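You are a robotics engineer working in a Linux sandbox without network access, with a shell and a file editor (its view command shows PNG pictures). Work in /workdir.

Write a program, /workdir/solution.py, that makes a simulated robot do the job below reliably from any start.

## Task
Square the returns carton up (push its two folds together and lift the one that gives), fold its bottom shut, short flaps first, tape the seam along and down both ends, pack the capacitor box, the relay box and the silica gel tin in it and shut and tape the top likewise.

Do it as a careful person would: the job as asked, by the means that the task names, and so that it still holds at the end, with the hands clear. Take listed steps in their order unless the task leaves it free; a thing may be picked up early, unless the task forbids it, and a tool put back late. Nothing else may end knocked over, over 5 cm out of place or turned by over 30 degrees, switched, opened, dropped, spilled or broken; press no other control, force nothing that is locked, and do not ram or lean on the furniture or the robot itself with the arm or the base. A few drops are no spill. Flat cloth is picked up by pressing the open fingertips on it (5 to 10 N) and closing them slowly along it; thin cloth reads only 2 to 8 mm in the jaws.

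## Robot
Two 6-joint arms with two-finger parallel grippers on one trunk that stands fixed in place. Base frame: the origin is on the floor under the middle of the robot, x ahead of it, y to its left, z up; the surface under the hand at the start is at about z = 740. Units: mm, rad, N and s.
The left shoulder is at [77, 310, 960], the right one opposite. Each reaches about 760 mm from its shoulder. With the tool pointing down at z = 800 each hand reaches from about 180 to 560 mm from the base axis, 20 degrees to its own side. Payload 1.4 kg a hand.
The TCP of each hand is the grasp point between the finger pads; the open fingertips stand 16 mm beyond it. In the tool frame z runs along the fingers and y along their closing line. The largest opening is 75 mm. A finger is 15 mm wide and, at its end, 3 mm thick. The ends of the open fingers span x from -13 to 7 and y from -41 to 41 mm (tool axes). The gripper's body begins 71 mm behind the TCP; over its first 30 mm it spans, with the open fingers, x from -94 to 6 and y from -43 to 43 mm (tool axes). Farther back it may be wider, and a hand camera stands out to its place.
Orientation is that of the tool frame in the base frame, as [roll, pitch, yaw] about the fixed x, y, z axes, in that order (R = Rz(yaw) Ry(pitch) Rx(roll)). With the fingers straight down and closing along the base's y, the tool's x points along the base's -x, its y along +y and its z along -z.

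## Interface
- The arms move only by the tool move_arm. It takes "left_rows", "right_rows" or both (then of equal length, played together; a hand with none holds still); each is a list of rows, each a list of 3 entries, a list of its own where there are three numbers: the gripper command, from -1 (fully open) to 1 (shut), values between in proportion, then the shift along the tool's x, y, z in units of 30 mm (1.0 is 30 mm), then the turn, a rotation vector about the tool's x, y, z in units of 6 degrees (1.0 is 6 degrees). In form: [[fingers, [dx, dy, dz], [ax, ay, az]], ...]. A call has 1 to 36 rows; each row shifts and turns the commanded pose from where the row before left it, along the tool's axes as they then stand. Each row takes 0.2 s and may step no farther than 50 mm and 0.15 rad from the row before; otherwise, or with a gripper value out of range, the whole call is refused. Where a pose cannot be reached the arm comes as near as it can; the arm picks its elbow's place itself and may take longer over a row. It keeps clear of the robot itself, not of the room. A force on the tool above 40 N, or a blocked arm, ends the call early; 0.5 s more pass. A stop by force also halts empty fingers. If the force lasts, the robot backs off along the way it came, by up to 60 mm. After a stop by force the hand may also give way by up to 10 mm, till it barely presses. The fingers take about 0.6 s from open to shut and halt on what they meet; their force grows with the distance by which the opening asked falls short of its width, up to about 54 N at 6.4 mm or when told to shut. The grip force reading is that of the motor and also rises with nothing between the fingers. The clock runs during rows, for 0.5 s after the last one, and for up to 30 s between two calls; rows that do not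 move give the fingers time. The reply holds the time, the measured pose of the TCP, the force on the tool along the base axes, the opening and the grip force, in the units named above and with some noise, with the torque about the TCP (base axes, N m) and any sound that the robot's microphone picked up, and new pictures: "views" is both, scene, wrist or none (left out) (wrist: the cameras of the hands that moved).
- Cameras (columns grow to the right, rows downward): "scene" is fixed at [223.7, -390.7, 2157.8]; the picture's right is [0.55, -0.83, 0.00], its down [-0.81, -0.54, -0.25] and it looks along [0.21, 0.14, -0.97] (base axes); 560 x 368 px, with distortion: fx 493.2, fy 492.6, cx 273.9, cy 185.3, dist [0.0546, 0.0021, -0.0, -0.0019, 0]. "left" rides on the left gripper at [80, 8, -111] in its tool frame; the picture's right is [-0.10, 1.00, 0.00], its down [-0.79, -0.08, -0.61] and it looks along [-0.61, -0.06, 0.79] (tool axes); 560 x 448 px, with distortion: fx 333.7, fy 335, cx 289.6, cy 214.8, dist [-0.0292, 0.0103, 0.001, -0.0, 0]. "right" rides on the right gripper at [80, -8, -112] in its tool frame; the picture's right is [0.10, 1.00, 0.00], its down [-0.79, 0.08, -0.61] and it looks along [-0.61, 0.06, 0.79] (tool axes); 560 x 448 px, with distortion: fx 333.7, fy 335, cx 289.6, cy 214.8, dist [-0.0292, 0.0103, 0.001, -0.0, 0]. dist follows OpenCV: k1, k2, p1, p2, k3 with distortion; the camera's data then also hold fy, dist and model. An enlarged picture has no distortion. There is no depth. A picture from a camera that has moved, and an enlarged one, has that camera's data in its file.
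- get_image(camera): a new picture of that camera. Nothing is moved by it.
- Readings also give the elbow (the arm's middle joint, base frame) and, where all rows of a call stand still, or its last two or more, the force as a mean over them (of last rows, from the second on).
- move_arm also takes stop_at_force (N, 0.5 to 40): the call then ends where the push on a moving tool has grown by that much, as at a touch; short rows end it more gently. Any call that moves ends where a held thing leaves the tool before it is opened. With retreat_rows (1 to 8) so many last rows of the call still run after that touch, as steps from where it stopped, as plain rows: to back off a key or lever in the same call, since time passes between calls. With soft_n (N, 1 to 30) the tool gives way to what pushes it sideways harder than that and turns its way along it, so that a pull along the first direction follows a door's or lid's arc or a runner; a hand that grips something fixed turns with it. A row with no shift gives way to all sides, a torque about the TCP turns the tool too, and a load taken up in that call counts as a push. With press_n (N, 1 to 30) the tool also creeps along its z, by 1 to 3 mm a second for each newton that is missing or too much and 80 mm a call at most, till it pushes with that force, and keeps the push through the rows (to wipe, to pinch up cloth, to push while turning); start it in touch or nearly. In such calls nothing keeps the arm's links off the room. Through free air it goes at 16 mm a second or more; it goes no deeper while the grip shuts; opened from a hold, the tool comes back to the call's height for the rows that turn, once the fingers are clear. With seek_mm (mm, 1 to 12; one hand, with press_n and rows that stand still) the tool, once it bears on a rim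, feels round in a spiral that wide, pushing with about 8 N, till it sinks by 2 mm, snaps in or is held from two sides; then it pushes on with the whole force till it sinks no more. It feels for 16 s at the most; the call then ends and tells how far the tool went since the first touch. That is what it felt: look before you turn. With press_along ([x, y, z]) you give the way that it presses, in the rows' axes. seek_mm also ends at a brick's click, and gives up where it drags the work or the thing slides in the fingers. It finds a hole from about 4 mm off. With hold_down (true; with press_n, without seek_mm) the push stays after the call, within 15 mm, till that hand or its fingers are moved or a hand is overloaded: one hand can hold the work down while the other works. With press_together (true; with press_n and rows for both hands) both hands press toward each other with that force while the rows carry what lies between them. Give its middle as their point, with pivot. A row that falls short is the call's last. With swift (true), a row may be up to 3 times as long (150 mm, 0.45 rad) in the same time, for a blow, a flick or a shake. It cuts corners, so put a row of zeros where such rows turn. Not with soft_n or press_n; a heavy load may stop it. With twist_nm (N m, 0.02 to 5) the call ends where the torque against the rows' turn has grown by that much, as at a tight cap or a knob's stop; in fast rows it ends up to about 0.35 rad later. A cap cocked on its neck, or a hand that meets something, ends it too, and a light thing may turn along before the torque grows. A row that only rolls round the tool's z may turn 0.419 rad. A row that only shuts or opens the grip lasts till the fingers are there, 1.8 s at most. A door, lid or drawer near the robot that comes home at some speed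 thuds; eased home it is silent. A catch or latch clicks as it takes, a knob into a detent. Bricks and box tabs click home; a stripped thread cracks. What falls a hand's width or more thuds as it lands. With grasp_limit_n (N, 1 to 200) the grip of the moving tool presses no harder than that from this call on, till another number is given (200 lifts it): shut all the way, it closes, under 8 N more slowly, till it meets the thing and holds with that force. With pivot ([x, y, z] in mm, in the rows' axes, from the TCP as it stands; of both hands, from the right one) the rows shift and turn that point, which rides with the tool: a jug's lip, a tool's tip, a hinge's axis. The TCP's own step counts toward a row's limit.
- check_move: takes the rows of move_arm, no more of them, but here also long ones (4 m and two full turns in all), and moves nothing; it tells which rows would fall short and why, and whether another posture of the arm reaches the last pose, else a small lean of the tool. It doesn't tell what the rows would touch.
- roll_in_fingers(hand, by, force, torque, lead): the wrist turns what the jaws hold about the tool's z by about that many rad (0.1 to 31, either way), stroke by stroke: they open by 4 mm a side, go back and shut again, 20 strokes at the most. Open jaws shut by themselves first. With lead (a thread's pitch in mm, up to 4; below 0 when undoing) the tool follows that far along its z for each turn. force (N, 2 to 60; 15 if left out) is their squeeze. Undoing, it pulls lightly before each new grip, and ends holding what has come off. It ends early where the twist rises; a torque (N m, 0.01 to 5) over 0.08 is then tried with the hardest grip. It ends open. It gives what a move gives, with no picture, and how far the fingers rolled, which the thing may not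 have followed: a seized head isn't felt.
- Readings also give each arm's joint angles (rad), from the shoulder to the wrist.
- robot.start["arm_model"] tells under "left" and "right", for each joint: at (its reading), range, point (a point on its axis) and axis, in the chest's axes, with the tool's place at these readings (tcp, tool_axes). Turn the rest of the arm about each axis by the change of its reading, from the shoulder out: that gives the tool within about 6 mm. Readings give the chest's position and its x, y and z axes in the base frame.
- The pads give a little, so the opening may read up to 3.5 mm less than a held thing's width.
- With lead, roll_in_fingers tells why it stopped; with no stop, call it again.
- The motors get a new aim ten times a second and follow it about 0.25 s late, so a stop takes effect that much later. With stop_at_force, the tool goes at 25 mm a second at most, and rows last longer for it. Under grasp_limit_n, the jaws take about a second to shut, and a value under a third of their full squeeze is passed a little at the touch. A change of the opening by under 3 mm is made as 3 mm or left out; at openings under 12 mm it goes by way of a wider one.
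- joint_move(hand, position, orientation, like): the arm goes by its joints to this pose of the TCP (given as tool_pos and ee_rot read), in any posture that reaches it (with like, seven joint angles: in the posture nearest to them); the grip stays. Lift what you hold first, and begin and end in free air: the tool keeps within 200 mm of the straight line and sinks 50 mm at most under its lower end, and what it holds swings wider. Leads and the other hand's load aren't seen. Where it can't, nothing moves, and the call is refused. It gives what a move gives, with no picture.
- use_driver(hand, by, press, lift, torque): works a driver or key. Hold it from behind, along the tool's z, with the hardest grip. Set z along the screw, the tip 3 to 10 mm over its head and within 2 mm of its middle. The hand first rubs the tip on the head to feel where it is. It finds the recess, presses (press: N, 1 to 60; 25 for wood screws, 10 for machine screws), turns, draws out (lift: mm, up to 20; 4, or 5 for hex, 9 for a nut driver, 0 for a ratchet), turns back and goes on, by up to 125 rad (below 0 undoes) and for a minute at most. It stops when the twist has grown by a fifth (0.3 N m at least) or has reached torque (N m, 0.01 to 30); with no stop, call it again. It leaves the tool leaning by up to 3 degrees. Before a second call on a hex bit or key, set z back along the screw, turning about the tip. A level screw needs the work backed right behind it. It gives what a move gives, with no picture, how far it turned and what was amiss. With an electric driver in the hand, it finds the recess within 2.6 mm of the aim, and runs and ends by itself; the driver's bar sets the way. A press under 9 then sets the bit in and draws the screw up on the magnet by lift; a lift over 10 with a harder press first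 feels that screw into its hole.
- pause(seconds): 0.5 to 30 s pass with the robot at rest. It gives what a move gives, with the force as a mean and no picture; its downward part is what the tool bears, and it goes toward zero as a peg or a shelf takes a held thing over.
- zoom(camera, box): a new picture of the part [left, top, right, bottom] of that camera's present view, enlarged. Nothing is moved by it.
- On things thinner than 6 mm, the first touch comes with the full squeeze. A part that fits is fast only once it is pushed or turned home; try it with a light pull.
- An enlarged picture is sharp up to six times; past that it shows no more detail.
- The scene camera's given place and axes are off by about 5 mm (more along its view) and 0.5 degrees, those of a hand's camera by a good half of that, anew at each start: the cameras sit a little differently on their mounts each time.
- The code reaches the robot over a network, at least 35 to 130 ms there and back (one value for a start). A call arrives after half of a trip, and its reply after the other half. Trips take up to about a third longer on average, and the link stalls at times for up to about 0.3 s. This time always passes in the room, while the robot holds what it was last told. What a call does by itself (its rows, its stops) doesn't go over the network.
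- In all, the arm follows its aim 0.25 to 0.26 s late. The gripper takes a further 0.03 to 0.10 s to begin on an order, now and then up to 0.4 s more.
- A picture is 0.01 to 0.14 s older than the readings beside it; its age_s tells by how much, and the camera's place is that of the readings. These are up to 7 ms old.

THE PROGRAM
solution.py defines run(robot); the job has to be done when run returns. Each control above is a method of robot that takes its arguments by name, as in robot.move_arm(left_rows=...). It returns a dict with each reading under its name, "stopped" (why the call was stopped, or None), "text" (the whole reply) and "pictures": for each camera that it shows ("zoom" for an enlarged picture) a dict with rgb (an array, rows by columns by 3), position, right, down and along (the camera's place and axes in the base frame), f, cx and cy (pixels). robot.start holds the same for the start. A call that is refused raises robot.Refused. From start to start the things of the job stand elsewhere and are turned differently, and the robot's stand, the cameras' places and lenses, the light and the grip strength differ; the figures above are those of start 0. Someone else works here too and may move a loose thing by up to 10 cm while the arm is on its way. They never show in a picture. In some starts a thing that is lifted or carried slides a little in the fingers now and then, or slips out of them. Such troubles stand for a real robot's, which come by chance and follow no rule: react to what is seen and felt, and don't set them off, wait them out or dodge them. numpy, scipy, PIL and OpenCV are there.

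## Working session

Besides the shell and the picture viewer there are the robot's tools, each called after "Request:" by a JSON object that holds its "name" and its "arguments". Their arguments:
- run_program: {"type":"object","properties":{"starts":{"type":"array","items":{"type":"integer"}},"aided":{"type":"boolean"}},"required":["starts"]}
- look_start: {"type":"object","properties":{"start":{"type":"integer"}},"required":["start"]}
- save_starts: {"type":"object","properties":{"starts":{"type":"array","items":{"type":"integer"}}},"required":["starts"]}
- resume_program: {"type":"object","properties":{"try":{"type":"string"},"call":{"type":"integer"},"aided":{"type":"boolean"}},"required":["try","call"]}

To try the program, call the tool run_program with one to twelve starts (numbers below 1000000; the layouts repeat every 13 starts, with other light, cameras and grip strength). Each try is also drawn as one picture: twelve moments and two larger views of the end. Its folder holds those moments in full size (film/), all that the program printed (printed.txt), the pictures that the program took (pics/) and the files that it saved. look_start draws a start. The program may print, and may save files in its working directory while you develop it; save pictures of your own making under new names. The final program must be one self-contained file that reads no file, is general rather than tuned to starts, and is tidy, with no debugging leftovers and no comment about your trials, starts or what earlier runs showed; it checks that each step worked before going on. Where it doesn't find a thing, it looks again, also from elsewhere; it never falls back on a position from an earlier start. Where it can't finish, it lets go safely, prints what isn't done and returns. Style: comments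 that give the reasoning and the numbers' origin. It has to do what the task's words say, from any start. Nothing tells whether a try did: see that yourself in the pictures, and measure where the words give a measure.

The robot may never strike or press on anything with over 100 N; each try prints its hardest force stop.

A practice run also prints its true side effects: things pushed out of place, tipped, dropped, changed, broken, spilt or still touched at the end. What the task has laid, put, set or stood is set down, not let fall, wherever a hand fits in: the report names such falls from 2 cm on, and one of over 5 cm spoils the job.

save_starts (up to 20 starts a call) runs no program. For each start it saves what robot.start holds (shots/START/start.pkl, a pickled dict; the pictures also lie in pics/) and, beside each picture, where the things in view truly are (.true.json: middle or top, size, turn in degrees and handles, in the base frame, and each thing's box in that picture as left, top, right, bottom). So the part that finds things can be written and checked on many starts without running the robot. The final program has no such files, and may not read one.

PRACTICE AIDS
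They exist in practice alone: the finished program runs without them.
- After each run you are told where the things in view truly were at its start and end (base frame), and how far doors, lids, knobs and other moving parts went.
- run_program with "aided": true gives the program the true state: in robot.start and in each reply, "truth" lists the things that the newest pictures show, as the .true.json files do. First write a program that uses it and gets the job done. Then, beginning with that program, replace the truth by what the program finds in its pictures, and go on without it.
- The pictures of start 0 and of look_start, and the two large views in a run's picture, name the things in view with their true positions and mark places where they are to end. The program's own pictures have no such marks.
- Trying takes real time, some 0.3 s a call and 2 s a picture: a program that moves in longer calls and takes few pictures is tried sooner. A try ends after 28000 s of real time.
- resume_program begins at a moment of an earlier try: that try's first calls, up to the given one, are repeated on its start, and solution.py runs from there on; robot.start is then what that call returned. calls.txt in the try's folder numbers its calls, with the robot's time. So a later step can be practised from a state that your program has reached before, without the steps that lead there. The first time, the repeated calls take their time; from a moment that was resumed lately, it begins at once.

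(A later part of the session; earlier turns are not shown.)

```bash
cd /workdir; cat src/c_things.py src/f_job.py
```

```text
# ----------------------------------------------------------------------------- the things
NEAR, RIGHT, FAR, LEFT = range(4)  # the carton's sides, as seen from the robot at a yaw of 0
OPEN, SHUT = (0, 0, 0, 0), (90, 90, 90, 90)
CIRCLE = turn(Z, np.arange(32) * np.pi / 16) @ X


def frame_of(y, z):
    return np.c_[np.cross(y, z), y, z]


def corners(centre, half, R):
    return centre + (np.array(list(itertools.product((-1, 1), repeat=3))) * half) @ R.T


class Carton:
    """The carton, resting on the table with the middle of its walls over (x, y). Its creases
    are 240 and 170 mm apart, its walls 100 mm high, its flaps 85 mm long, its board 4 mm thick.
    At a yaw of 0 its long walls run from left to right (u). pitch: 0 lying with the end to be
    worked on toward the robot, 90 with that end up. skew: the angle between its walls, 2 when
    flat. flaps, under: how far the flaps of that end and of the other one are folded in."""

    def __init__(self, x, y, yaw, pitch=90.0, skew=90.0, flaps=OPEN, under=OPEN):
        self.state = dict(x=x, y=y, yaw=yaw, pitch=pitch, skew=skew, flaps=flaps, under=under)
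        self.__dict__.update(self.state)
        self.u = turn(Z, yaw * DEG) @ -Y
        self.v = np.cross(Z, self.u)
        self.frame = np.c_[self.u, self.v, Z]
        self.axes = turn(self.u, -pitch * DEG) @ np.c_[self.u, Z, -self.v]
        long, short = 120 * self.u, 85 * self.axes @ vec(np.cos(skew * DEG), np.sin(skew * DEG), 0)
        self.creases = np.array([-long - short, long - short, long + short, short - long])
        self.middle = vec(x, y, 0)
        self.middle[2] = TABLE_Z - self.outline()[..., 2].min()

    def but(self, **changes):
        return Carton(**{**self.state, **changes})

    def moved(self, **by):
        return self.but(**{name: self.state[name] + change for name, change in by.items()})

    def off(self, other):
        """How far it is from another pose, with a degree of yaw counted as 4 mm."""
        return np.linalg.norm([self.x - other.x, self.y - other.y, 4 * wrap(self.yaw - other.yaw)])

    def way_to(self, goal, count):
        by = {name: goal.state[name] - self.state[name] for name in ("x", "y", "yaw", "skew")}
        return [self.moved(**{name: t * change for name, change in by.items()}) for t in np.linspace(0, 1, count)]

    def at(self, u, v, height):
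        return vec(self.x, self.y, TABLE_Z + height) + u * self.u + v * self.v

    def flap(self, side, angle=None, end=1):
        """The middle of a flap's hinge, half of that hinge as a vector, the direction from the
        hinge to the flap's free edge, and the normal in which the flap moves as it folds in."""
        a, b = self.creases[side], self.creases[(side + 1) % 4]
        angle = ((self.flaps if end > 0 else self.under)[side] if angle is None else angle) * DEG
        up, inward = end * self.axes[:, 2], np.cross(self.axes[:, 2], unit(b - a))
        # The short flaps hinge one thickness lower, so as to lie under the long ones.
        hinge = self.middle + (a + b) / 2 + (47 if side % 2 else 51) * up - 2 * inward
        return (hinge, (b - a) / 2, np.cos(angle) * up + np.sin(angle) * inward,
                np.cos(angle) * inward - np.sin(angle) * up)

    def boxes(self, without=None):
        """Walls and flaps as boxes; `without` leaves out that side's flap of the working end."""
        boxes = []
        for side in range(4):
            for end in (1, -1):
                hinge, half, out, normal = self.flap(side, end=end)
                size = (2 * np.linalg.norm(half), 4, 85)
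                if (side, end) != (without, 1):
                    boxes.append(box(hinge + 42.5 * out, size, frame_of(normal, out)))
            hinge, _, up, inward = self.flap(side, 0)
            boxes.append(box(hinge - up * ((hinge - self.middle) @ up), (size[0] + 8, 4, 100), frame_of(inward, up)))
        return boxes

    def outline(self):
        return np.array([corners(*b) for b in self.boxes()])

    def well(self):
        """All that is not inside the open carton, up to the height of its flaps."""
        height = self.top() + 83
        return [box(self.at(218 * u, 183 * v, height / 2), (600 - 400 * abs(u), 600 - 400 * abs(v), height), self.frame)
                for u, v in ((1, 0), (-1, 0), (0, 1), (0, -1))]

    def rim(self):
        """Points all over its walls and flaps, some 30 mm apart."""
        flaps = [self.flap(side, end=end) for side in range(4) for end in (1, -1)]
        along = np.linspace(-1, 1, 8)[:, None]
        return np.vstack([hinge + along * half + reach * out for hinge, half, out, _ in flaps for reach in (-25, 0, 30, 60, 85)])

    def top(self):
        """The height of the long flaps' outer faces above the table, once they are shut."""
        return self.middle[2] - TABLE_Z + 53

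    def pinch(self, side, along, slant, flip, askew=0.0, back=0.0):
        """The pose of jaws that hold a flap 64 mm from its hinge and `along` from its middle.
        The fingers point at the hinge, turned by `slant` within the flap's plane and by `askew`
        out of it; `back` draws them off the flap."""
        hinge, half, out, _ = self.flap(side)
        aim, normal = self.flap(side, self.flaps[side] + askew)[2:]
        z = -aim * np.cos(slant * DEG) + unit(half) * np.sin(slant * DEG)
        return hinge + 64 * out + along * unit(half) - back * z, frame_of(flip * normal, z)

    def bent(self, side, angle):
        return self.but(flaps=tuple(angle if i == side else a for i, a in enumerate(self.flaps)))


class Good:
    """One of the things to be packed, by the middle of its top face and its yaw."""
    SIZES = {"capacitor box": vec(110, 54, 42), "relay box": vec(100, 48, 36), "silica gel tin": vec(52, 52, 47)}

    def __init__(self, name, top, yaw):
        self.name, self.top, self.yaw, self.size = name, top, yaw, self.SIZES[name]
        self.round = self.size[0] == self.size[1]

    def moved(self, x=0.0, y=0.0, yaw=0.0):
        return Good(self.name, self.top + vec(x, y, 0), self.yaw + yaw)

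    def boxes(self):
        return [box(self.top - Z * self.size[2] / 2, self.size, turn(Z, self.yaw * DEG))]

    def pose(self, hold, up=0.0):
        """The hand's pose for a hold (heading, lean, side), with the fingertips 24 mm below the top."""
        heading, lean, side = hold
        return self.top + (up - 8) * Z, down(self.yaw + heading, lean, side)

    def balls(self, hold):
        """The good in the tool's frame, once it is held."""
        middles = np.outer((-1, 0, 1), X) * (self.size[0] - self.size[1]) / 2 + (8 - self.size[2] / 2) * Z
        return np.c_[middles @ down(0, hold[1]), [30] * 3]

    def rim(self):
        """Points round the top face, from its middle, and their outward normals, side by side."""
        if self.round:
            return 25.6 * CIRCLE, CIRCLE
        axes, along = turn(Z, self.yaw * DEG), np.linspace(-0.85, 0.85, 8)[:, None]
        sides = [(X, Y), (Y, -X), (-X, -Y), (-Y, X)]
        points = np.vstack([(normal + along * way) * self.size / 2 for normal, way in sides])
        return points @ axes.T, np.repeat([normal for normal, _ in sides], 8, 0) @ axes.T


class Gun:
    """The tape gun. In its own frame x runs from the handle to the head and z is up as it lies
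    on its side; the sizes were measured in the pictures."""
    HUB, HANDLE, ROLLER = vec(33, 11, 27), vec(-90, -17, 0), vec(139, -49, 0)
    BALLS = vec([-138, -17, 0, 20], [-100, -17, 0, 20], [105, -30, 0, 28], [139, -49, 0, 26],
                *[[33 + 30 * x, 11 + 30 * y, 0, 29] for x, y, _ in CIRCLE[::4]])

    def __init__(self, x, y, yaw):
        self.x, self.y, self.yaw = x, y, yaw
        self.centre, self.axes = vec(x, y, TABLE_Z + 29), turn(Z, yaw * DEG)

    def moved(self, x=0.0, y=0.0, yaw=0.0):
        return Gun(self.x + x, self.y + y, self.yaw + yaw)

    def boxes(self):
        parts = ((33, 11, 0), (108, 108, 58)), ((120, -35, 0), (65, 55, 58)), (self.HANDLE, (130, 21, 29))
        return [box(self.centre + self.axes @ middle, size, self.axes) for middle, size in parts]

    def outline(self):
        """Its red parts: the hub of the roll and the handle."""
        return [self.centre + (self.HUB + 36 * CIRCLE) @ self.axes.T, corners(*self.boxes()[2])]

    def pose(self, grasp, up=0.0):
        return self.centre + self.axes @ grasp.at + up * Z, self.axes @ grasp.axes


class Grasp:
    """The hand on the gun's handle, in the gun's frame. The fingers are tilted toward the head,
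    and to the side; facing is 1 with the hand's camera toward the head, and -1 the other way round."""

    def __init__(self, tilt, facing, side=0.0):
        self.at = vec(-62, -17, -2)
        self.axes = turn(X, -side * DEG) @ frame_of(-facing * Y, turn(Y, -tilt * DEG) @ -Z)

    def in_tool(self, points):
        return (points - self.at) @ self.axes

    def balls(self):
        return np.c_[self.in_tool(Gun.BALLS[:, :3]), Gun.BALLS[:, 3]]


# ----------------------------------------------------------------------------- the job
# Places (x, y, yaw) where both hands reach all round the carton, for folding and packing and for
# taping. The best comes first; the others lie ever farther to the right, away from the goods.
FOLD_SPOTS = np.linspace((450, -190, 5), (420, -265, -1), 16)
TAPE_SPOTS = np.linspace((450, -180, 39), (385, -245, 39), 14)
# The wrist can only hold the gun upright if it has taken it with the camera toward the head,
# and for that the gun has to lie like this.
GUN_READY, TAPING = Gun(430, -530, 50), Grasp(15, 1)


class Bench:
    """What is known about the things on the table, and the ways to look at and shift the carton."""

    def __init__(self, robot):
        self.arms = Arms(robot)
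        self.eyes = Eyes(self.arms)
        self.carton = self.table = self.gun = self.gun_home = None
        self.goods = {}  # those still on the table, by name; None for one that has not been found
        self.held = {}  # hand: the thing as it lay when it was picked up, and the hand's hold on it
        self.trial = 0  # how often the present step has failed

    @staticmethod
    def expect(condition, trouble):
        if not condition:
            raise Trouble(trouble)

    def others(self):
        """All that stands on the table besides the carton, as boxes."""
        things = [thing for thing in (self.gun, *self.goods.values()) if thing]
        held = [thing for thing, _ in self.held.values()]
        return self.table.tall + [b for thing in things if thing not in held for b in thing.boxes()]

    def boxes(self):
        return self.others() + self.carton.boxes()

    def gap(self, points):
        """How far places on the table are from all else that is on it."""
        level = points * vec(1, 1, 0) + (TABLE_Z + 20) * Z
        return np.minimum(self.table.gap(points), box_gaps((level, 0), self.others()))

    def survey(self):
        arms, eyes = self.arms, self.eyes
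        unknown = [box((500, 0, TABLE_Z), (600, 1600, 160)), box((850, -100, 880), (400, 800, 280))]
        eyes.make_way(grid(np.arange(260, 720, 50), np.arange(-720, 350, 50)), unknown)
        eyes.cast = colour_cast(eyes.view())
        view = eyes.view()
        self.carton, misfit = eyes.flat()
        if misfit > 0.15:
            raise Trouble("there is no flat carton in sight")
        self.table = Table(view, self.carton)
        for name in ("relay box", "capacitor box", "silica gel tin"):
            self.goods[name] = self.spot_good(view, name)
        eyes.line_up(self.free_spot(Carton(0, 0, 0)).at(0, 0, 0), self.boxes())
        x, y, _ = eyes.shift
        view.position += eyes.shift
        self.carton = self.carton.moved(x=x, y=y)
        self.goods = {name: good and good.moved(x=x, y=y) for name, good in self.goods.items()}
        self.table = Table(view, self.carton)
        self.find_gun()

    def spot_good(self, view, name):
        floor = box((self.table.near - 200, 0, TABLE_Z + 45), (400, 1600, 2))  # glare on it can pass for a white box
        return self.eyes.good(view, name, self.boxes() + [floor])

    def find_gun(self):
        """The scene camera may not take in the gun's corner of the table, so the right hand looks."""
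        spots = [vec(x, y, TABLE_Z) for x, y in ((500, -600), (480, -480), (430, -700), (590, -560), (370, -570))]
        for spot in ([self.gun.centre] if self.gun else []) + spots:
            gun = find_gun(self.eyes.peer("right", spot, Z, self.boxes(), 190))
            if gun:
                self.gun = gun
                return
        raise Trouble("the tape gun is not to be found")

    def look(self, *other_states, **steps):
        """Finds the carton again, with the hands out of the way."""
        self.eyes.make_way(self.carton.outline(), self.boxes())
        carton, misfit, view = self.eyes.carton([self.carton, *other_states], self.others(), **steps)
        if misfit > 0.3:
            raise Trouble("the carton is not in the shape that it should have")
        self.carton = carton.but(skew=max(carton.skew, 2))
        self.table.update(view, carton)
        return view

    def still_there(self):
        """Whether the carton is where it was, as far as the arms let it be seen."""
        view = self.eyes.about(self.carton, 45, self.others())
        seen, misfit = fit_outline(view, board_mask(view), self.carton, dict(x=6, y=6))
        return np.linalg.norm(seen.middle - self.carton.middle) < 12 and misfit < 0.5

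    def placed(self, carton, spots):
        """This carton at each of the spots, and well on the table."""
        return [carton.but(x=max(x, self.table.near + 110), y=y, yaw=yaw) for x, y, yaw in spots]

    def free_spot(self, carton, spots=FOLD_SPOTS):
        return max(self.placed(carton, spots), key=lambda carton: min(self.gap(carton.rim()).min(), 20))

    @staticmethod
    def touches(carton):
        """Where fingertips may press the carton to shift it, in its own frame: (place, push,
        orientations of the hand), and the pairs of these that go together."""
        leans = list(itertools.product((0, -22, 22), (0, -25, 25)))
        if carton.skew < 35:  # anywhere on top of the flat carton, but well apart
            R = np.array([turn(X, a * DEG) @ turn(Y, b * DEG) @ down(heading) for a, b in leans for heading in range(0, 360, 45)])
            touches = [(vec(u, v, 10), -Z, R) for u in range(-160, 161, 80) for v in (-100, 0, 100)]
            return touches, [(i, j) for i, j in itertools.permutations(range(len(touches)), 2)
                             if np.linalg.norm(touches[i][0] - touches[j][0]) > 150]
        touches, half = [], vec(124, 89 if carton.pitch else 52, 0)
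        for axis, along, sign in itertools.product((X, Y) if carton.pitch else (X,), (0, -0.4, 0.4, -0.75, 0.75), (-1, 1)):
            inward = sign * axis
            # The fingers slant in toward the wall, so that only a tip touches it.
            slant, lean, heading = vec(*itertools.product((24, 38, 52), (0, -22, 22, -45, 45), range(0, 360, 30))).T
            R = turn(np.cross(inward, Z), slant * DEG) @ turn(inward, lean * DEG) @ down(heading)
            touches.append((half * (along * (X + Y - axis) - inward) + (carton.middle[2] - TABLE_Z + 15) * Z, inward, R))
        return touches, [(i, i ^ 1) for i in range(len(touches))]

    def shove_grips(self, way, tried):
        """The two touches that take the carton as far along a way as the arms can go, as
        {hand: (place, push, orientation)}, and that part of the way. Places that were tried in
        vain count for less."""
        arms, (touches, pairs) = self.arms, self.touches(way[0])
        stages = [(c, out, self.others() + c.boxes()) for c, out in ((way[0], 22), *((c, 0) for c in way))]

        def reach(hand, where, push, R):
            room, score = np.full(len(R), 16.0), np.zeros(len(R))
            for done, (c, out, boxes) in enumerate(stages):
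                on = room > 4
                tool = c.frame @ R[on]
                p = c.at(*(where - out * push)) + 8 * Z - tool @ FINGERTIP
                room[on] = np.minimum(room[on], arms.room(hand, p, tool, boxes, 1))
                score = np.where(room > 4, done + room / 20, score)
            # The flat side of a finger holds better on the board than its narrow edge does.
            pick = np.argmax(score - 0.5 * np.abs(R[:, :, 0] @ push) * (score > 0))
            return score[pick], (where, push, R[pick])

        plans, best = [], {hand: [reach(hand, *touch) for touch in touches] for hand in HANDS}
        for i, j in pairs:
            (a, left), (b, right) = best["left"][i], best["right"][j]
            vain = sum(np.allclose(left[0], where) for where in tried)
            off_middle = np.linalg.norm((left[0] + right[0])[:2]) / 2
            plans.append((min(a, b) * 0.4 ** vain - off_middle / 400, dict(left=left, right=right), way[:int(min(a, b))]))
        for _, grips, part in sorted(plans, key=lambda plan: -plan[0]):
            if len(part) > 1 and ball_gap(*(
                    arms.balls(h, inverse(h, *stack(tip(h, c.frame @ R, c.at(*where)) for c in part))[0], 1)
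                    for h, (where, _, R) in grips.items())).min() > 25:
                return grips, part
        return None, []

    def plan_shove(self, goal, tried):
        """Goes straight for the goal; where that gets nowhere, only slides or only turns."""
        now = self.carton
        for slide, spin in ((1, 1), (1, 0), (0, 1)):
            x, y, yaw = slide * (goal.x - now.x), slide * (goal.y - now.y), spin * wrap(goal.yaw - now.yaw)
            length = np.hypot(x, y) + 4 * abs(yaw)
            way = [now.moved(x=t * x, y=t * y, yaw=t * yaw) for t in np.linspace(0, 1, 2 + int(length / 35))]
            tightest = min(self.gap(now.rim()).min(), 0) - 8
            grips, way = self.shove_grips([*itertools.takewhile(lambda c: self.gap(c.rim()).min() > tightest, way)], tried)
            if way and length > 8:
                return grips, way
        raise Trouble("the hands cannot get at the carton to shift it")

    def both_bear(self, pushes, least):
        """Whether both hands push in these directions, with so much between them. The joints'
        friction shifts a few newtons from one reading to the other."""
        forces = [-self.arms.force(hand) @ push for hand, push in pushes.items()]
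        return MOCK or min(forces) > 1.5 and sum(forces) > least

    def slide(self, grips, way):
        """Takes the carton along a way with two fingertips, which press it with 7.5 N.
        They hold on the board better than the board does on the mat."""
        arms, start = self.arms, way[0]
        flat, extra = start.skew < 35, {hand: 0 * Z for hand in HANDS}

        def poses(c, out=0.0, force=0.0):
            return {h: tip(h, c.frame @ R, c.at(*(where - out * push)) + extra[h], force * c.frame @ push)
                    for h, (where, push, R) in grips.items()}

        arms.travel(poses(start, 22), self.boxes(), dict(left=1, right=1))
        if not self.still_there():
            return
        for hand in HANDS if flat else ():
            extra[hand] = (arms.land(hand) - start.at(*grips[hand][0])[2]) * Z
        arms.move(poses(start, 0 if flat else 4), poses(start, force=7.5), step=6, settle=3)
        if self.both_bear({h: start.frame @ push for h, (_, push, _) in grips.items()}, 7):
            offsets = {h: arms.point(h) - start.at(*where) for h, (where, _, _) in grips.items()}
            for self.carton in (*way, way[-1]):
                across = self.carton.frame @ unit(grips["left"][0] - grips["right"][0])
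                if not arms.move(poses(self.carton, force=7.5), step=10, swing=0.05):
                    break
                # The soft arms trail by a centimetre or two; that is made up for, but not against each other.
                short = {h: self.carton.at(*grips[h][0]) + offsets[h] - arms.point(h) for h in HANDS}
                for hand in HANDS:
                    change = short[hand] + across * (across @ (short[OTHER[hand]] - short[hand])) / 2
                    if flat:  # downward, a millimetre of the command makes about a newton
                        change[2] = arms.force(hand)[2] - 7.5
                    extra[hand] = np.clip(extra[hand] + 0.6 * change, -30, 30)
            arms.move(poses(self.carton, force=7.5), step=5)
        # The fingertips leave from where they are, so as not to take the carton along.
        for hand, (where, push, _) in grips.items():
            extra[hand] = arms.point(hand) - self.carton.at(*where)
        arms.move(poses(self.carton, 8), poses(self.carton, 28), step=8)

    def shove(self, goal, will_do):
        """Slides the carton toward a goal, in as many goes as it takes until its place will do."""
        tried = []
        while not will_do(self.carton):
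            if len(tried) > 5:
                raise Trouble("the carton could not be brought to where the hands can work on it")
            before = self.carton
            grips, way = self.plan_shove(goal, tried)
            self.slide(grips, way)
            self.look()
            if self.carton.off(way[-1]) > 0.6 * before.off(way[-1]):
                tried.append(grips["left"][0])

    def bring(self, spots):
        """Sees to it that the carton stands at one of the spots, more exactly so after a failure."""
        places, near = self.placed(self.carton, spots), 20 if self.trial else 28
        self.shove(self.free_spot(self.carton, spots), lambda carton: min(map(carton.off, places)) < near)
```

```bash
cd /workdir; cat src/g_folding.py
```

```text
class Folding(Bench):
    """Squares the carton up, folds its flaps and turns it over."""

    def square_up(self):
        if self.carton.skew < 35:
            self.shove(self.opening_spot(), lambda flat: self.opening_room(flat)[0] > 7)
            flat = self.carton
            self.lift_fold(30 if self.trial else 27)
            self.look(flat, skew=8)
        self.expect(self.carton.skew >= 35, "the carton's fold did not give")

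    def opening_room(self, flat):
        """The room for opening the flat carton where it lies, and the left hand's lean and slant."""
        arms, others = self.arms, self.others()
        landings = np.array([flat.at(u, 0, 0) for u in (-235, -215, 215, 235)])
        bare = min(self.gap(landings).min() - 8, self.gap(flat.rim() - 15 * flat.u).min() + 14)
        if bare < 5 or abs(flat.yaw - 5) > 27:
            return min(bare, 0), None
        right = arms.least_room("right", [tip("right", down(flat.yaw, lean, side), flat.at(u, 0, height)) for u, height, lean, side in (
            (230, 10, 10, -10), (140, 20, 10, -10), (110, 140, 24, -15), (-50, 145, 32, -15))], others, 1)
        ways = list(itertools.product((5, 15, 25, 35), (-33, -42)))
        poses = [stack(tip("left", down(flat.yaw, lean, min(side, slant)), flat.at(u, 0, 8)) for lean, side in ways)
                 for u, slant in ((-245, 0), (-200, 0), (-228, -48))]
        # In an arm that is nearly stretched, the joints' friction reads as a large force and stops the push.
        rooms = np.min([arms.room("left", *pose, others, 1) for pose in poses] + [100 * inverse("left", *poses[1])[1] - 14], 0)
        best = np.argmax(np.minimum(rooms, 16))
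        return min(bare, right, rooms[best]), ways[best]

    def opening_spot(self):
        """A place near the work spot where the flat carton can be opened even if it lies 2 cm off."""
        best = -np.inf, None
        for yaw in (2, 12, 20, -8):
            flats = [[self.carton.but(x=x, y=y, yaw=yaw) for x in np.arange(max(360, self.table.near + 70), 501, 20)]
                     for y in range(-420, -119, 20)]
            rooms = np.float32([[min(self.opening_room(flat)[0], 14) for flat in row] for row in flats])
            scores = (rooms + cv2.erode(rooms, np.ones((3, 3)))).ravel()
            best = max(best, *((score - 0.03 * np.linalg.norm(flat.at(-60, 0, 0)[:2] - FOLD_SPOTS[0, :2]), flat)
                               for score, flat in zip(scores, sum(flats, []))), key=lambda spot: spot[0])
            if best[0] > 24:
                break
        return best[1]

    def lift_fold(self, hardest):
        """The left fingertip stands against the left fold. The right one pushes the other fold toward
        it and lifts. The walls buckle under some 20 N, and that fold swings up on its 170 mm wall."""
        arms, flat, u = self.arms, self.carton, self.carton.u
        ajar = flat.skew > 11  # after a go that was broken off; it then needs no hard push
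        start, pad = flat.skew if ajar else 2.0, vec(-3, 5, 6)
        left = flat.at(-141 - 85 * np.cos(start * DEG), 0, 1)
        right = flat.at(310 - 85 * np.cos(start * DEG), 0, 0)  # where that fold would lie if it were flat
        lean, side = self.opening_room(flat)[1]

        def poses(angle, force=None, inward=0.0, out=0.0, up=0.0):
            if force is None:  # the toggle's push falls off quickly as the wall rises
                force = np.interp(angle, (6.5, 9.2, 9.9, 10.5, 12, 20, 30, 45, 75), (13, 16, hardest, 19, 15, 9, 7, 5, 3))
            fold = (inward + 170 * (1 - np.cos(angle * DEG))) * -u + (4 + 168 * np.sin(angle * DEG)) * Z
            # The right finger overhangs a little: it then bears on the upper wall, which buckles soonest.
            R = down(flat.yaw, np.interp(angle, (10, 90), (10, 32)), np.interp(angle, (10, 60), (-10, -15)))
            held = down(flat.yaw, lean, np.interp(angle, (60, 105), (side, -48)))
            return {"left": tip("left", held, left - out * u + up * Z, 0.85 * force * u - max(3.5, 0.3 * force) * (up == 0) * Z),
                    "right": place("right", R, pad, right + fold + out * u + up * Z, -force * unit(410 * u + fold))}

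        def swing(angles, step=12):
            """Along its finger the left arm is so stiff that a few millimetres make 30 N, and the tip's
            reading drifts by that much as load and slant change. So its aim follows that reading."""
            left[:] = arms.point("left")
            return arms.move(*[poses(max(angle, start)) for angle in angles], step=step)

        def span():
            return np.linalg.norm(arms.point("right", pad) - arms.point("left"))

        arms.travel(poses(2, 0, up=22), self.boxes(), dict(left=1, right=1))
        self.expect(self.still_there(), "the carton has been moved")
        left[2] += arms.land("left") - TABLE_Z
        right[2] += arms.land("right") - TABLE_Z
        # The slanted left finger would dig into the mat if it slid, so the carton is pushed up to it.
        arms.move(poses(start, 0), poses(start, 3, 20), poses(start, 5, 38), poses(start, 5 if ajar else 11, 38), step=5, settle=3)
        gave, before = ajar or self.both_bear(dict(left=u, right=-u), 7.5), span()
        right += u * ((arms.point("right", pad) - right) @ u + 170 * (1 - np.cos(start * DEG)))
        # The folds of a carton that has not opened stay as far apart; at 40 degrees they are 23 mm closer.
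        gave = (gave and (ajar or swing((6.5, 9.2), 3) and swing((9.9, 9.9, 9.9), 3))
                and swing((*np.arange(10.5, 21, 1.5), *range(22, 41, 3))) and (ajar or 11 < before - span() < 45))
        # A crease springs back by a good third of its bend, so the walls are taken well beyond square.
        if (gave or MOCK) and all(swing(range(angle, angle + 13, 3)) for angle in range(46, 107, 15)):
            arms.wait(8)
            for angle in (113, 93):
                swing(range(angle, angle - 20, -4), 10)
            arms.move({"left": arms.shifted("left", -20 * u + 25 * Z), "right": arms.shifted("right", 70 * u + 10 * Z)}, step=10)
            self.carton = flat.moved(x=-88 * u[0], y=-88 * u[1]).but(skew=75)
        else:
            # The fingertips draw back level at first, or the left one would lift its fold.
            for out, up in ((20, 2), (25, 40)):
                arms.move({h: (p - (out + 20 * (h == "right")) * SIDE[h] * u + up * Z, R) for h in HANDS for p, R in [arms.pose(h)]}, step=6)

    def take_flaps(self, grips):
        """Pinches flaps of the working end ({hand: arguments of Carton.pinch})."""
        arms = self.arms
        arms.travel({h: self.carton.pinch(*grip, back=52) for h, grip in grips.items()},
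                    self.boxes(), dict.fromkeys(grips, -0.5))
        self.expect(self.still_there(), "the carton has been moved")
        self.expect(arms.move({h: self.carton.pinch(*grip) for h, grip in grips.items()}, step=12), "a finger met a flap's edge")
        arms.fingers(dict.fromkeys(grips, 1), 4, grasp_limit_n=45)
        self.mind_flaps(grips)

    def mind_flaps(self, hands):
        self.expect(all(1 < self.arms.width(hand) < 8 for hand in hands), "a flap is not in the jaws")

    def leave_flaps(self, hands, grip=0.2):
        arms = self.arms
        self.mind_flaps(hands)
        arms.fingers(dict.fromkeys(hands, grip))
        arms.move({h: arms.shifted(h, -58 * arms.command[h][1][:, 2]) for h in hands}, step=15)

    def twist(self, farthest):
        """Takes the open sleeve by both short flaps and draws them past each other, to bend its creases
        beyond square. On the way it is carried to the work spot, just clear of the table."""
        arms, now = self.arms, self.carton
        square = self.free_spot(now.but(skew=90))
        twisted = self.free_spot(now.but(skew=farthest)).moved(yaw=0.3 * (90 - farthest))
        there, back = now.way_to(twisted, 6), twisted.way_to(square, 5)
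        stages = [(now, 52), *((c, 0) for c in there + back), (square, 52)]
        grips = {}
        # A flap may be bent outward by up to 24 degrees, which eases the wrist, and it still springs back.
        for hand, side in (("left", LEFT), ("right", RIGHT)):
            options = list(itertools.product([side], (0, -25, 25, 45), range(-60, 46, 15), (1, -1), (0, -12, -24)))
            rooms = np.min([arms.room(hand, *stack(c.pinch(*grip, back=out) for grip in options),
                                      self.others() + c.boxes(side), 0) for c, out in stages], 0)
            grips[hand] = options[np.argmax(np.minimum(rooms, 12) - np.abs(options) @ vec(0, 0.03, 0.03, 0, 0.2))]
            print("   grip", grips[hand], rooms.max())

        def poses(carton, up=5.0):
            return {h: (p + up * Z, R) for h in HANDS for p, R in [carton.pinch(*grips[h])]}

        self.take_flaps(grips)
        arms.move(*map(poses, there), step=12, swing=0.07)
        arms.wait(15)
        arms.move(*map(poses, back), poses(square, 0), step=12, swing=0.07)
        self.carton = square
        self.leave_flaps(HANDS)
        self.look(now, skew=8)

    def true_up(self):
        """The creases spring back by some 35 degrees. A sleeve that is left askew by over 15 degrees
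        collapses when its flaps are pushed."""
        if abs(self.carton.skew - 90) > 7:
            self.twist(90 + np.sign(90 - self.carton.skew) * (35 + 6 * self.trial))
        self.expect(abs(self.carton.skew - 90) < 7 + 2 * self.trial, "the carton does not stay square")

    def stand_up(self):
        """Lifts the near end by its upper flap. The far lower edge slides in until the carton's
        weight is over it; from there on the carton turns about that edge."""
        arms, lying = self.arms, self.carton
        if lying.pitch > 45:
            return
        upright = self.free_spot(lying.but(pitch=90, skew=max(lying.skew, 70)))
        edge = lying.but(pitch=45).outline()[..., 2].argmin()
        start, end = (c.outline().reshape(-1, 3)[edge] for c in (lying, upright))
        way = []
        for pitch in (0, 12, 24, 36, 48, 58, 68, 78, 87):
            t = min(pitch / 58, 1)
            c = lying.moved(pitch=pitch, yaw=t * (upright.yaw - lying.yaw), skew=t * (upright.skew - lying.skew))
            x, y, _ = start + t * (end - start) - c.outline().reshape(-1, 3)[edge]
            # The flap bends a little on the way, which spares the wrist a third of the turn.
            way.append(c.moved(x=x, y=y).bent(FAR, np.interp(pitch, (0, 12, 75, 87), (-15, -5, 7, 19))))

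        stages = [(c, 0) for c in way[::2]] + [(way[0], 52), (way[-1], 52)]
        grips = list(itertools.product(range(-60, 61, 30), range(-60, 61, 15), (1, -1)))
        rooms = np.array([np.min([arms.room(hand, *stack(c.pinch(FAR, *grip, back=back) for grip in grips),
                                            self.others() + c.boxes(FAR), 0) for c, back in stages], 0) for hand in HANDS])
        # Held in the middle and straight on, the carton is least inclined to twist.
        hand, grip = np.unravel_index(np.argmax(np.minimum(rooms, 22) - np.abs(grips) @ vec(0.1, 0.12, 0)), rooms.shape)
        print("   grip", HANDS[hand], grips[grip], rooms[hand, grip], upright.middle)
        hand, grip = HANDS[hand], grips[grip]
        self.eyes.make_way(np.array([c.outline() for c in way]), self.boxes(), [OTHER[hand]])
        self.take_flaps({hand: (FAR, *grip, -15)})
        # Carried a little high, the lower edge slides without catching on the mat.
        poses = [c.pinch(FAR, *grip) for c in (*way[1:], way[-1])]
        arms.move(*[{hand: (p + up * Z, R)} for (p, R), up in zip(poses, (3, 8, 12, 12, 12, 12, 10, 6, 0))], step=15)
        self.carton = upright
        self.leave_flaps([hand])
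        self.look(lying, skew=8)
        self.expect(self.carton.pitch > 45, "the carton did not stand up")

    def fold_short_flaps(self):
        """A fingertip on each short flap pushes it in beyond square, so that it stays nearly shut.
        Pushing off the middle, toward the sharp corners, squares a skewed carton on the way."""
        self.bring(FOLD_SPOTS)
        arms, carton = self.arms, self.carton
        # Over the goods there is room for 115 degrees: the flap's edge then comes down to 64 mm.
        farthest = 115 if carton.under == SHUT else 125
        aside = np.clip(0.7 * (90 - carton.skew), -19, 19)

        @functools.cache
        def state(angle):
            return carton.but(skew=np.interp(angle, (0, 25), (carton.skew, 90))).bent(LEFT, angle).bent(RIGHT, angle)

        def pose(hand, stance, angle, off=3.0):
            heading, tilt, slant = stance
            hinge, half, out, normal = state(angle).flap(LEFT if hand == "left" else RIGHT)
            R = turn(carton.v, -SIDE[hand] * slant * DEG) @ turn(carton.u, tilt * DEG) @ down(carton.yaw - heading * SIDE[hand])
            return tip(hand, R, hinge + 66 * out - off * normal + aside * unit(half))

        def stance(hand, headings, slants, stages):
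            other_half = box(carton.at(200 * SIDE[hand], 0, 300), (400, 600, 600), carton.frame)
            return vec(*arms.easiest(hand, itertools.product(headings, (10, 20, 0, 30), slants),
                                     lambda stance: [pose(hand, stance, *stage) for stage in stages],
                                     self.others() + state(farthest).boxes() + [other_half], 1, 12))

        # Squeezed from end to end, the sleeve shears unless the fingertips hold on the flaps, as only
        # their flat sides do. From 55 degrees on the flaps brace it, and the hands turn to fit in it.
        first = {h: stance(h, (0, 15), (30, 40, 20), ((0, 45), (0,), (30,), (55,))) for h in HANDS}
        last = {h: stance(h, (60, 75, 90, 45, 105, 30), (20, 10, 30, 40), ((65, 30), (90,), (farthest,))) for h in HANDS}

        def poses(angle, off=3.0, turned=1.0):
            return {h: pose(h, first[h] + turned * (last[h] - first[h]), angle, off) for h in HANDS}

        print("   grip", first, last, [round(arms.least_room(h, [poses(a, 3, np.interp(a, (55, 95), (0, 1)))[h] for a in range(0, farthest + 1, 5)], self.others() + state(farthest).boxes(), 1)) for h in HANDS])
        arms.travel(poses(0, 45, 0), self.boxes(), dict(left=1, right=1))
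        self.expect(self.still_there(), "the carton has been moved")
        way = [poses(angle, turned=np.interp(angle, (55, 95), (0, 1))) for angle in np.linspace(0, farthest, 14)]
        self.expect(arms.move(*way, step=7), "a short flap is blocked")
        arms.wait(20)
        arms.move(*[poses(angle) for angle in np.linspace(farthest, 65, 5)], poses(65, 30), step=12)
        self.carton = state(75)
        view = self.look(skew=5)
        self.expect(is_folded(view, self.carton, LEFT) and is_folded(view, self.carton, RIGHT), "a short flap stands open")

    def fold_long_flap(self, side):
        """The left hand takes a long flap by its left corner and bends it in. For the first one, the
        right hand holds the short flaps down with the back of its fingers meanwhile. From 62 degrees
        on, the lower jaw would meet the wall, so the right fingertip takes over and presses it flat."""
        if self.carton.flaps[side]:
            return
        self.bring(FOLD_SPOTS)
        arms, carton, s = self.arms, self.carton, 1 if side == FAR else -1
        grip = (103 * s, -74 * s, -s)

        def bend(*angles):
            arms.move(*[{"left": carton.bent(side, angle).pinch(side, *grip)} for angle in angles], step=12)

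        def back_of_fingers(heading, height):
            # Leaning by 39 degrees, the fingers' sloping backs lie level across both flaps.
            R = down(carton.yaw + heading, 39, 0, 180)
            return place("right", R, vec(-53, 0, -25), carton.at(0, -38, carton.top() - 6 + height))

        def fingertip(stance, height, force=0.0):
            return tip("right", down(carton.yaw + stance[0], *stance[1:]), carton.at(35, 40 * s, carton.top() + height), -force * Z)

        self.take_flaps({"left": (side, *grip)})
        if side == FAR:
            swept = [b for angle in (0, 16, 32, 48) for b in carton.bent(FAR, angle).boxes()[6:7]]
            heading = arms.easiest("right", range(92, 50, -6), lambda o: [back_of_fingers(o, up) for up in (48, -12)],
                                   self.others() + swept, 1, 15)
            arms.travel({"right": back_of_fingers(heading, 48)}, self.boxes(), {"right": 1})
            arms.move({"right": back_of_fingers(heading, -12)}, step=7)
        bend(*range(8, 49, 8))
        if side == FAR:
            arms.move({"right": back_of_fingers(heading, 45)}, step=10)
        bend(55, 62)
        self.carton = carton.bent(LEFT, 88).bent(RIGHT, 88).bent(side, 62)
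        left_half = box(carton.at(-250, 0, 300), (400, 600, 600), carton.frame)
        stance = arms.easiest("right", itertools.product((60, 90, 30, 0), (25, 35, 15, 45), (0, 15, -15)),
                              lambda stance: [fingertip(stance, height) for height in (70, 0)],
                              self.others() + self.carton.bent(side, 90).boxes() + [left_half], 1, 15)
        arms.travel({"right": fingertip(stance, 70)}, self.boxes(), {"right": 1})
        arms.move({"right": fingertip(stance, 26, 1)}, step=8)
        self.leave_flaps(["left"], 0.5)
        arms.move({"right": fingertip(stance, 0, 11)}, step=5)
        arms.wait(12)
        arms.move({"right": fingertip(stance, 70)}, step=10)
        self.carton = self.carton.bent(side, 51)
        self.look(skew=3)

    def tip_over(self):
        """Lifts the carton between two fingertips, which press its end walls toward the open end.
        Its weight swings that end toward the robot and up. Upside down, it is taken off the middle
        of those walls, so as to fall the right way; it then hangs some 30 degrees short of upright.
        It is set on its lowest edge and rolled down flat."""
        arms, before = self.arms, self.carton
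        after = self.free_spot(before.but(pitch=90))
        aside = 18 if before.pitch < 0 else 4
        start, end = (c.middle + c.axes @ vec(aside / np.tan(c.skew * DEG), aside, 34) for c in (before, after))
        end, edge = end - 6 * Z, after.at(0, -89, -6)
        rolling = [edge + turn(after.u, back * DEG) @ (end - edge) for back in np.linspace(14 + 1.8 * aside, 0, 5)]
        clear = 12 + np.linalg.norm((before.outline() - start) @ np.c_[before.v, Z], axis=-1).max()
        first, last = (vec(x, y, TABLE_Z + clear) for x, y, _ in (start, rolling[0]))
        way = [*((first + t * (last - first), t) for t in np.linspace(0, 1, 5)), *((where, 1) for where in rolling)]
        stages = [(start, 0, 24), (start, 0, 0), *((where, t, 0) for where, t in way[::2]), (end, 1, 0), (end, 1, 28)]

        def frame(t):
            return turn(Z, t * (after.yaw - before.yaw) * DEG) @ before.frame

        def pose(hand, stance, where, t, out, force=0.0):
            heading, slant, by, at_last = stance
            R = frame(t) @ turn(X, (at_last + (1 - t) * by) * DEG) @ turn(Y, -SIDE[hand] * slant * DEG) @ down(90 + heading)
            inward = SIDE[hand] * frame(t)[:, 0]
            return tip(hand, R, where - (124 + out) * inward, force * inward if force else None)

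        def room(hand, options, where, t, out):
            boxes = self.others() + (before.boxes() if where is start else [box(where, (248, 400, 400), frame(t))])
            return arms.room(hand, *pose(hand, options.T, where, t, out), boxes, 1)

        # The flat side of a finger holds best on the board, and the more the wrists turn along, the less the tips have to slip.
        options = vec(*itertools.product(range(0, 360, 20), (26, 38, 50), (0, 30, 60, 90), range(-30, 46, 15)))
        headings, slants, turns, _ = options.T
        worth = 0.05 * (np.minimum(turns, 60 - before.pitch) - np.abs(wrap(headings, 180))) - 0.02 * slants
        stances = {h: options[np.argmax(np.min([room(h, options, *stage) for stage in stages], 0).clip(max=12) + worth)] for h in HANDS}
        print("   grip", stances, [min(room(h, stances[h][None], *stage)[0] for stage in stages).round() for h in HANDS])

        def poses(*stage):
            return {h: pose(h, stances[h], *stage) for h in HANDS}

        arms.travel(poses(*stages[0]), self.boxes(), dict(left=1, right=1))
        self.expect(self.still_there(), "the carton has been moved")
        arms.move(poses(start, 0, 4), poses(start, 0, 0, 8), step=6, settle=3)
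        self.expect(self.both_bear(dict(left=before.u, right=-before.u), 7), "the fingertips missed the carton")
        arms.move(*[poses(*stage, 0, 8) for stage in way[:5]], step=10, swing=0.07, settle=3)
        arms.move(*[poses(*stage, 0, 8) for stage in way[5:]], step=8, settle=2)
        arms.move(poses(end, 1, 10), poses(*stages[-1]), step=5)
        self.carton = after

    def turn_over(self):
        if self.carton.flaps == SHUT:
            self.carton = self.carton.but(pitch=-90, flaps=OPEN, under=SHUT)
        for _ in range(4):
            pitch = pitch_of(self.look(), self.carton)
            if pitch != self.carton.pitch:
                self.carton = self.carton.but(pitch=pitch)
                self.look()
            if pitch == 90:
                return
            self.bring(FOLD_SPOTS)
            self.tip_over()
        raise Trouble("the carton did not turn over")
```

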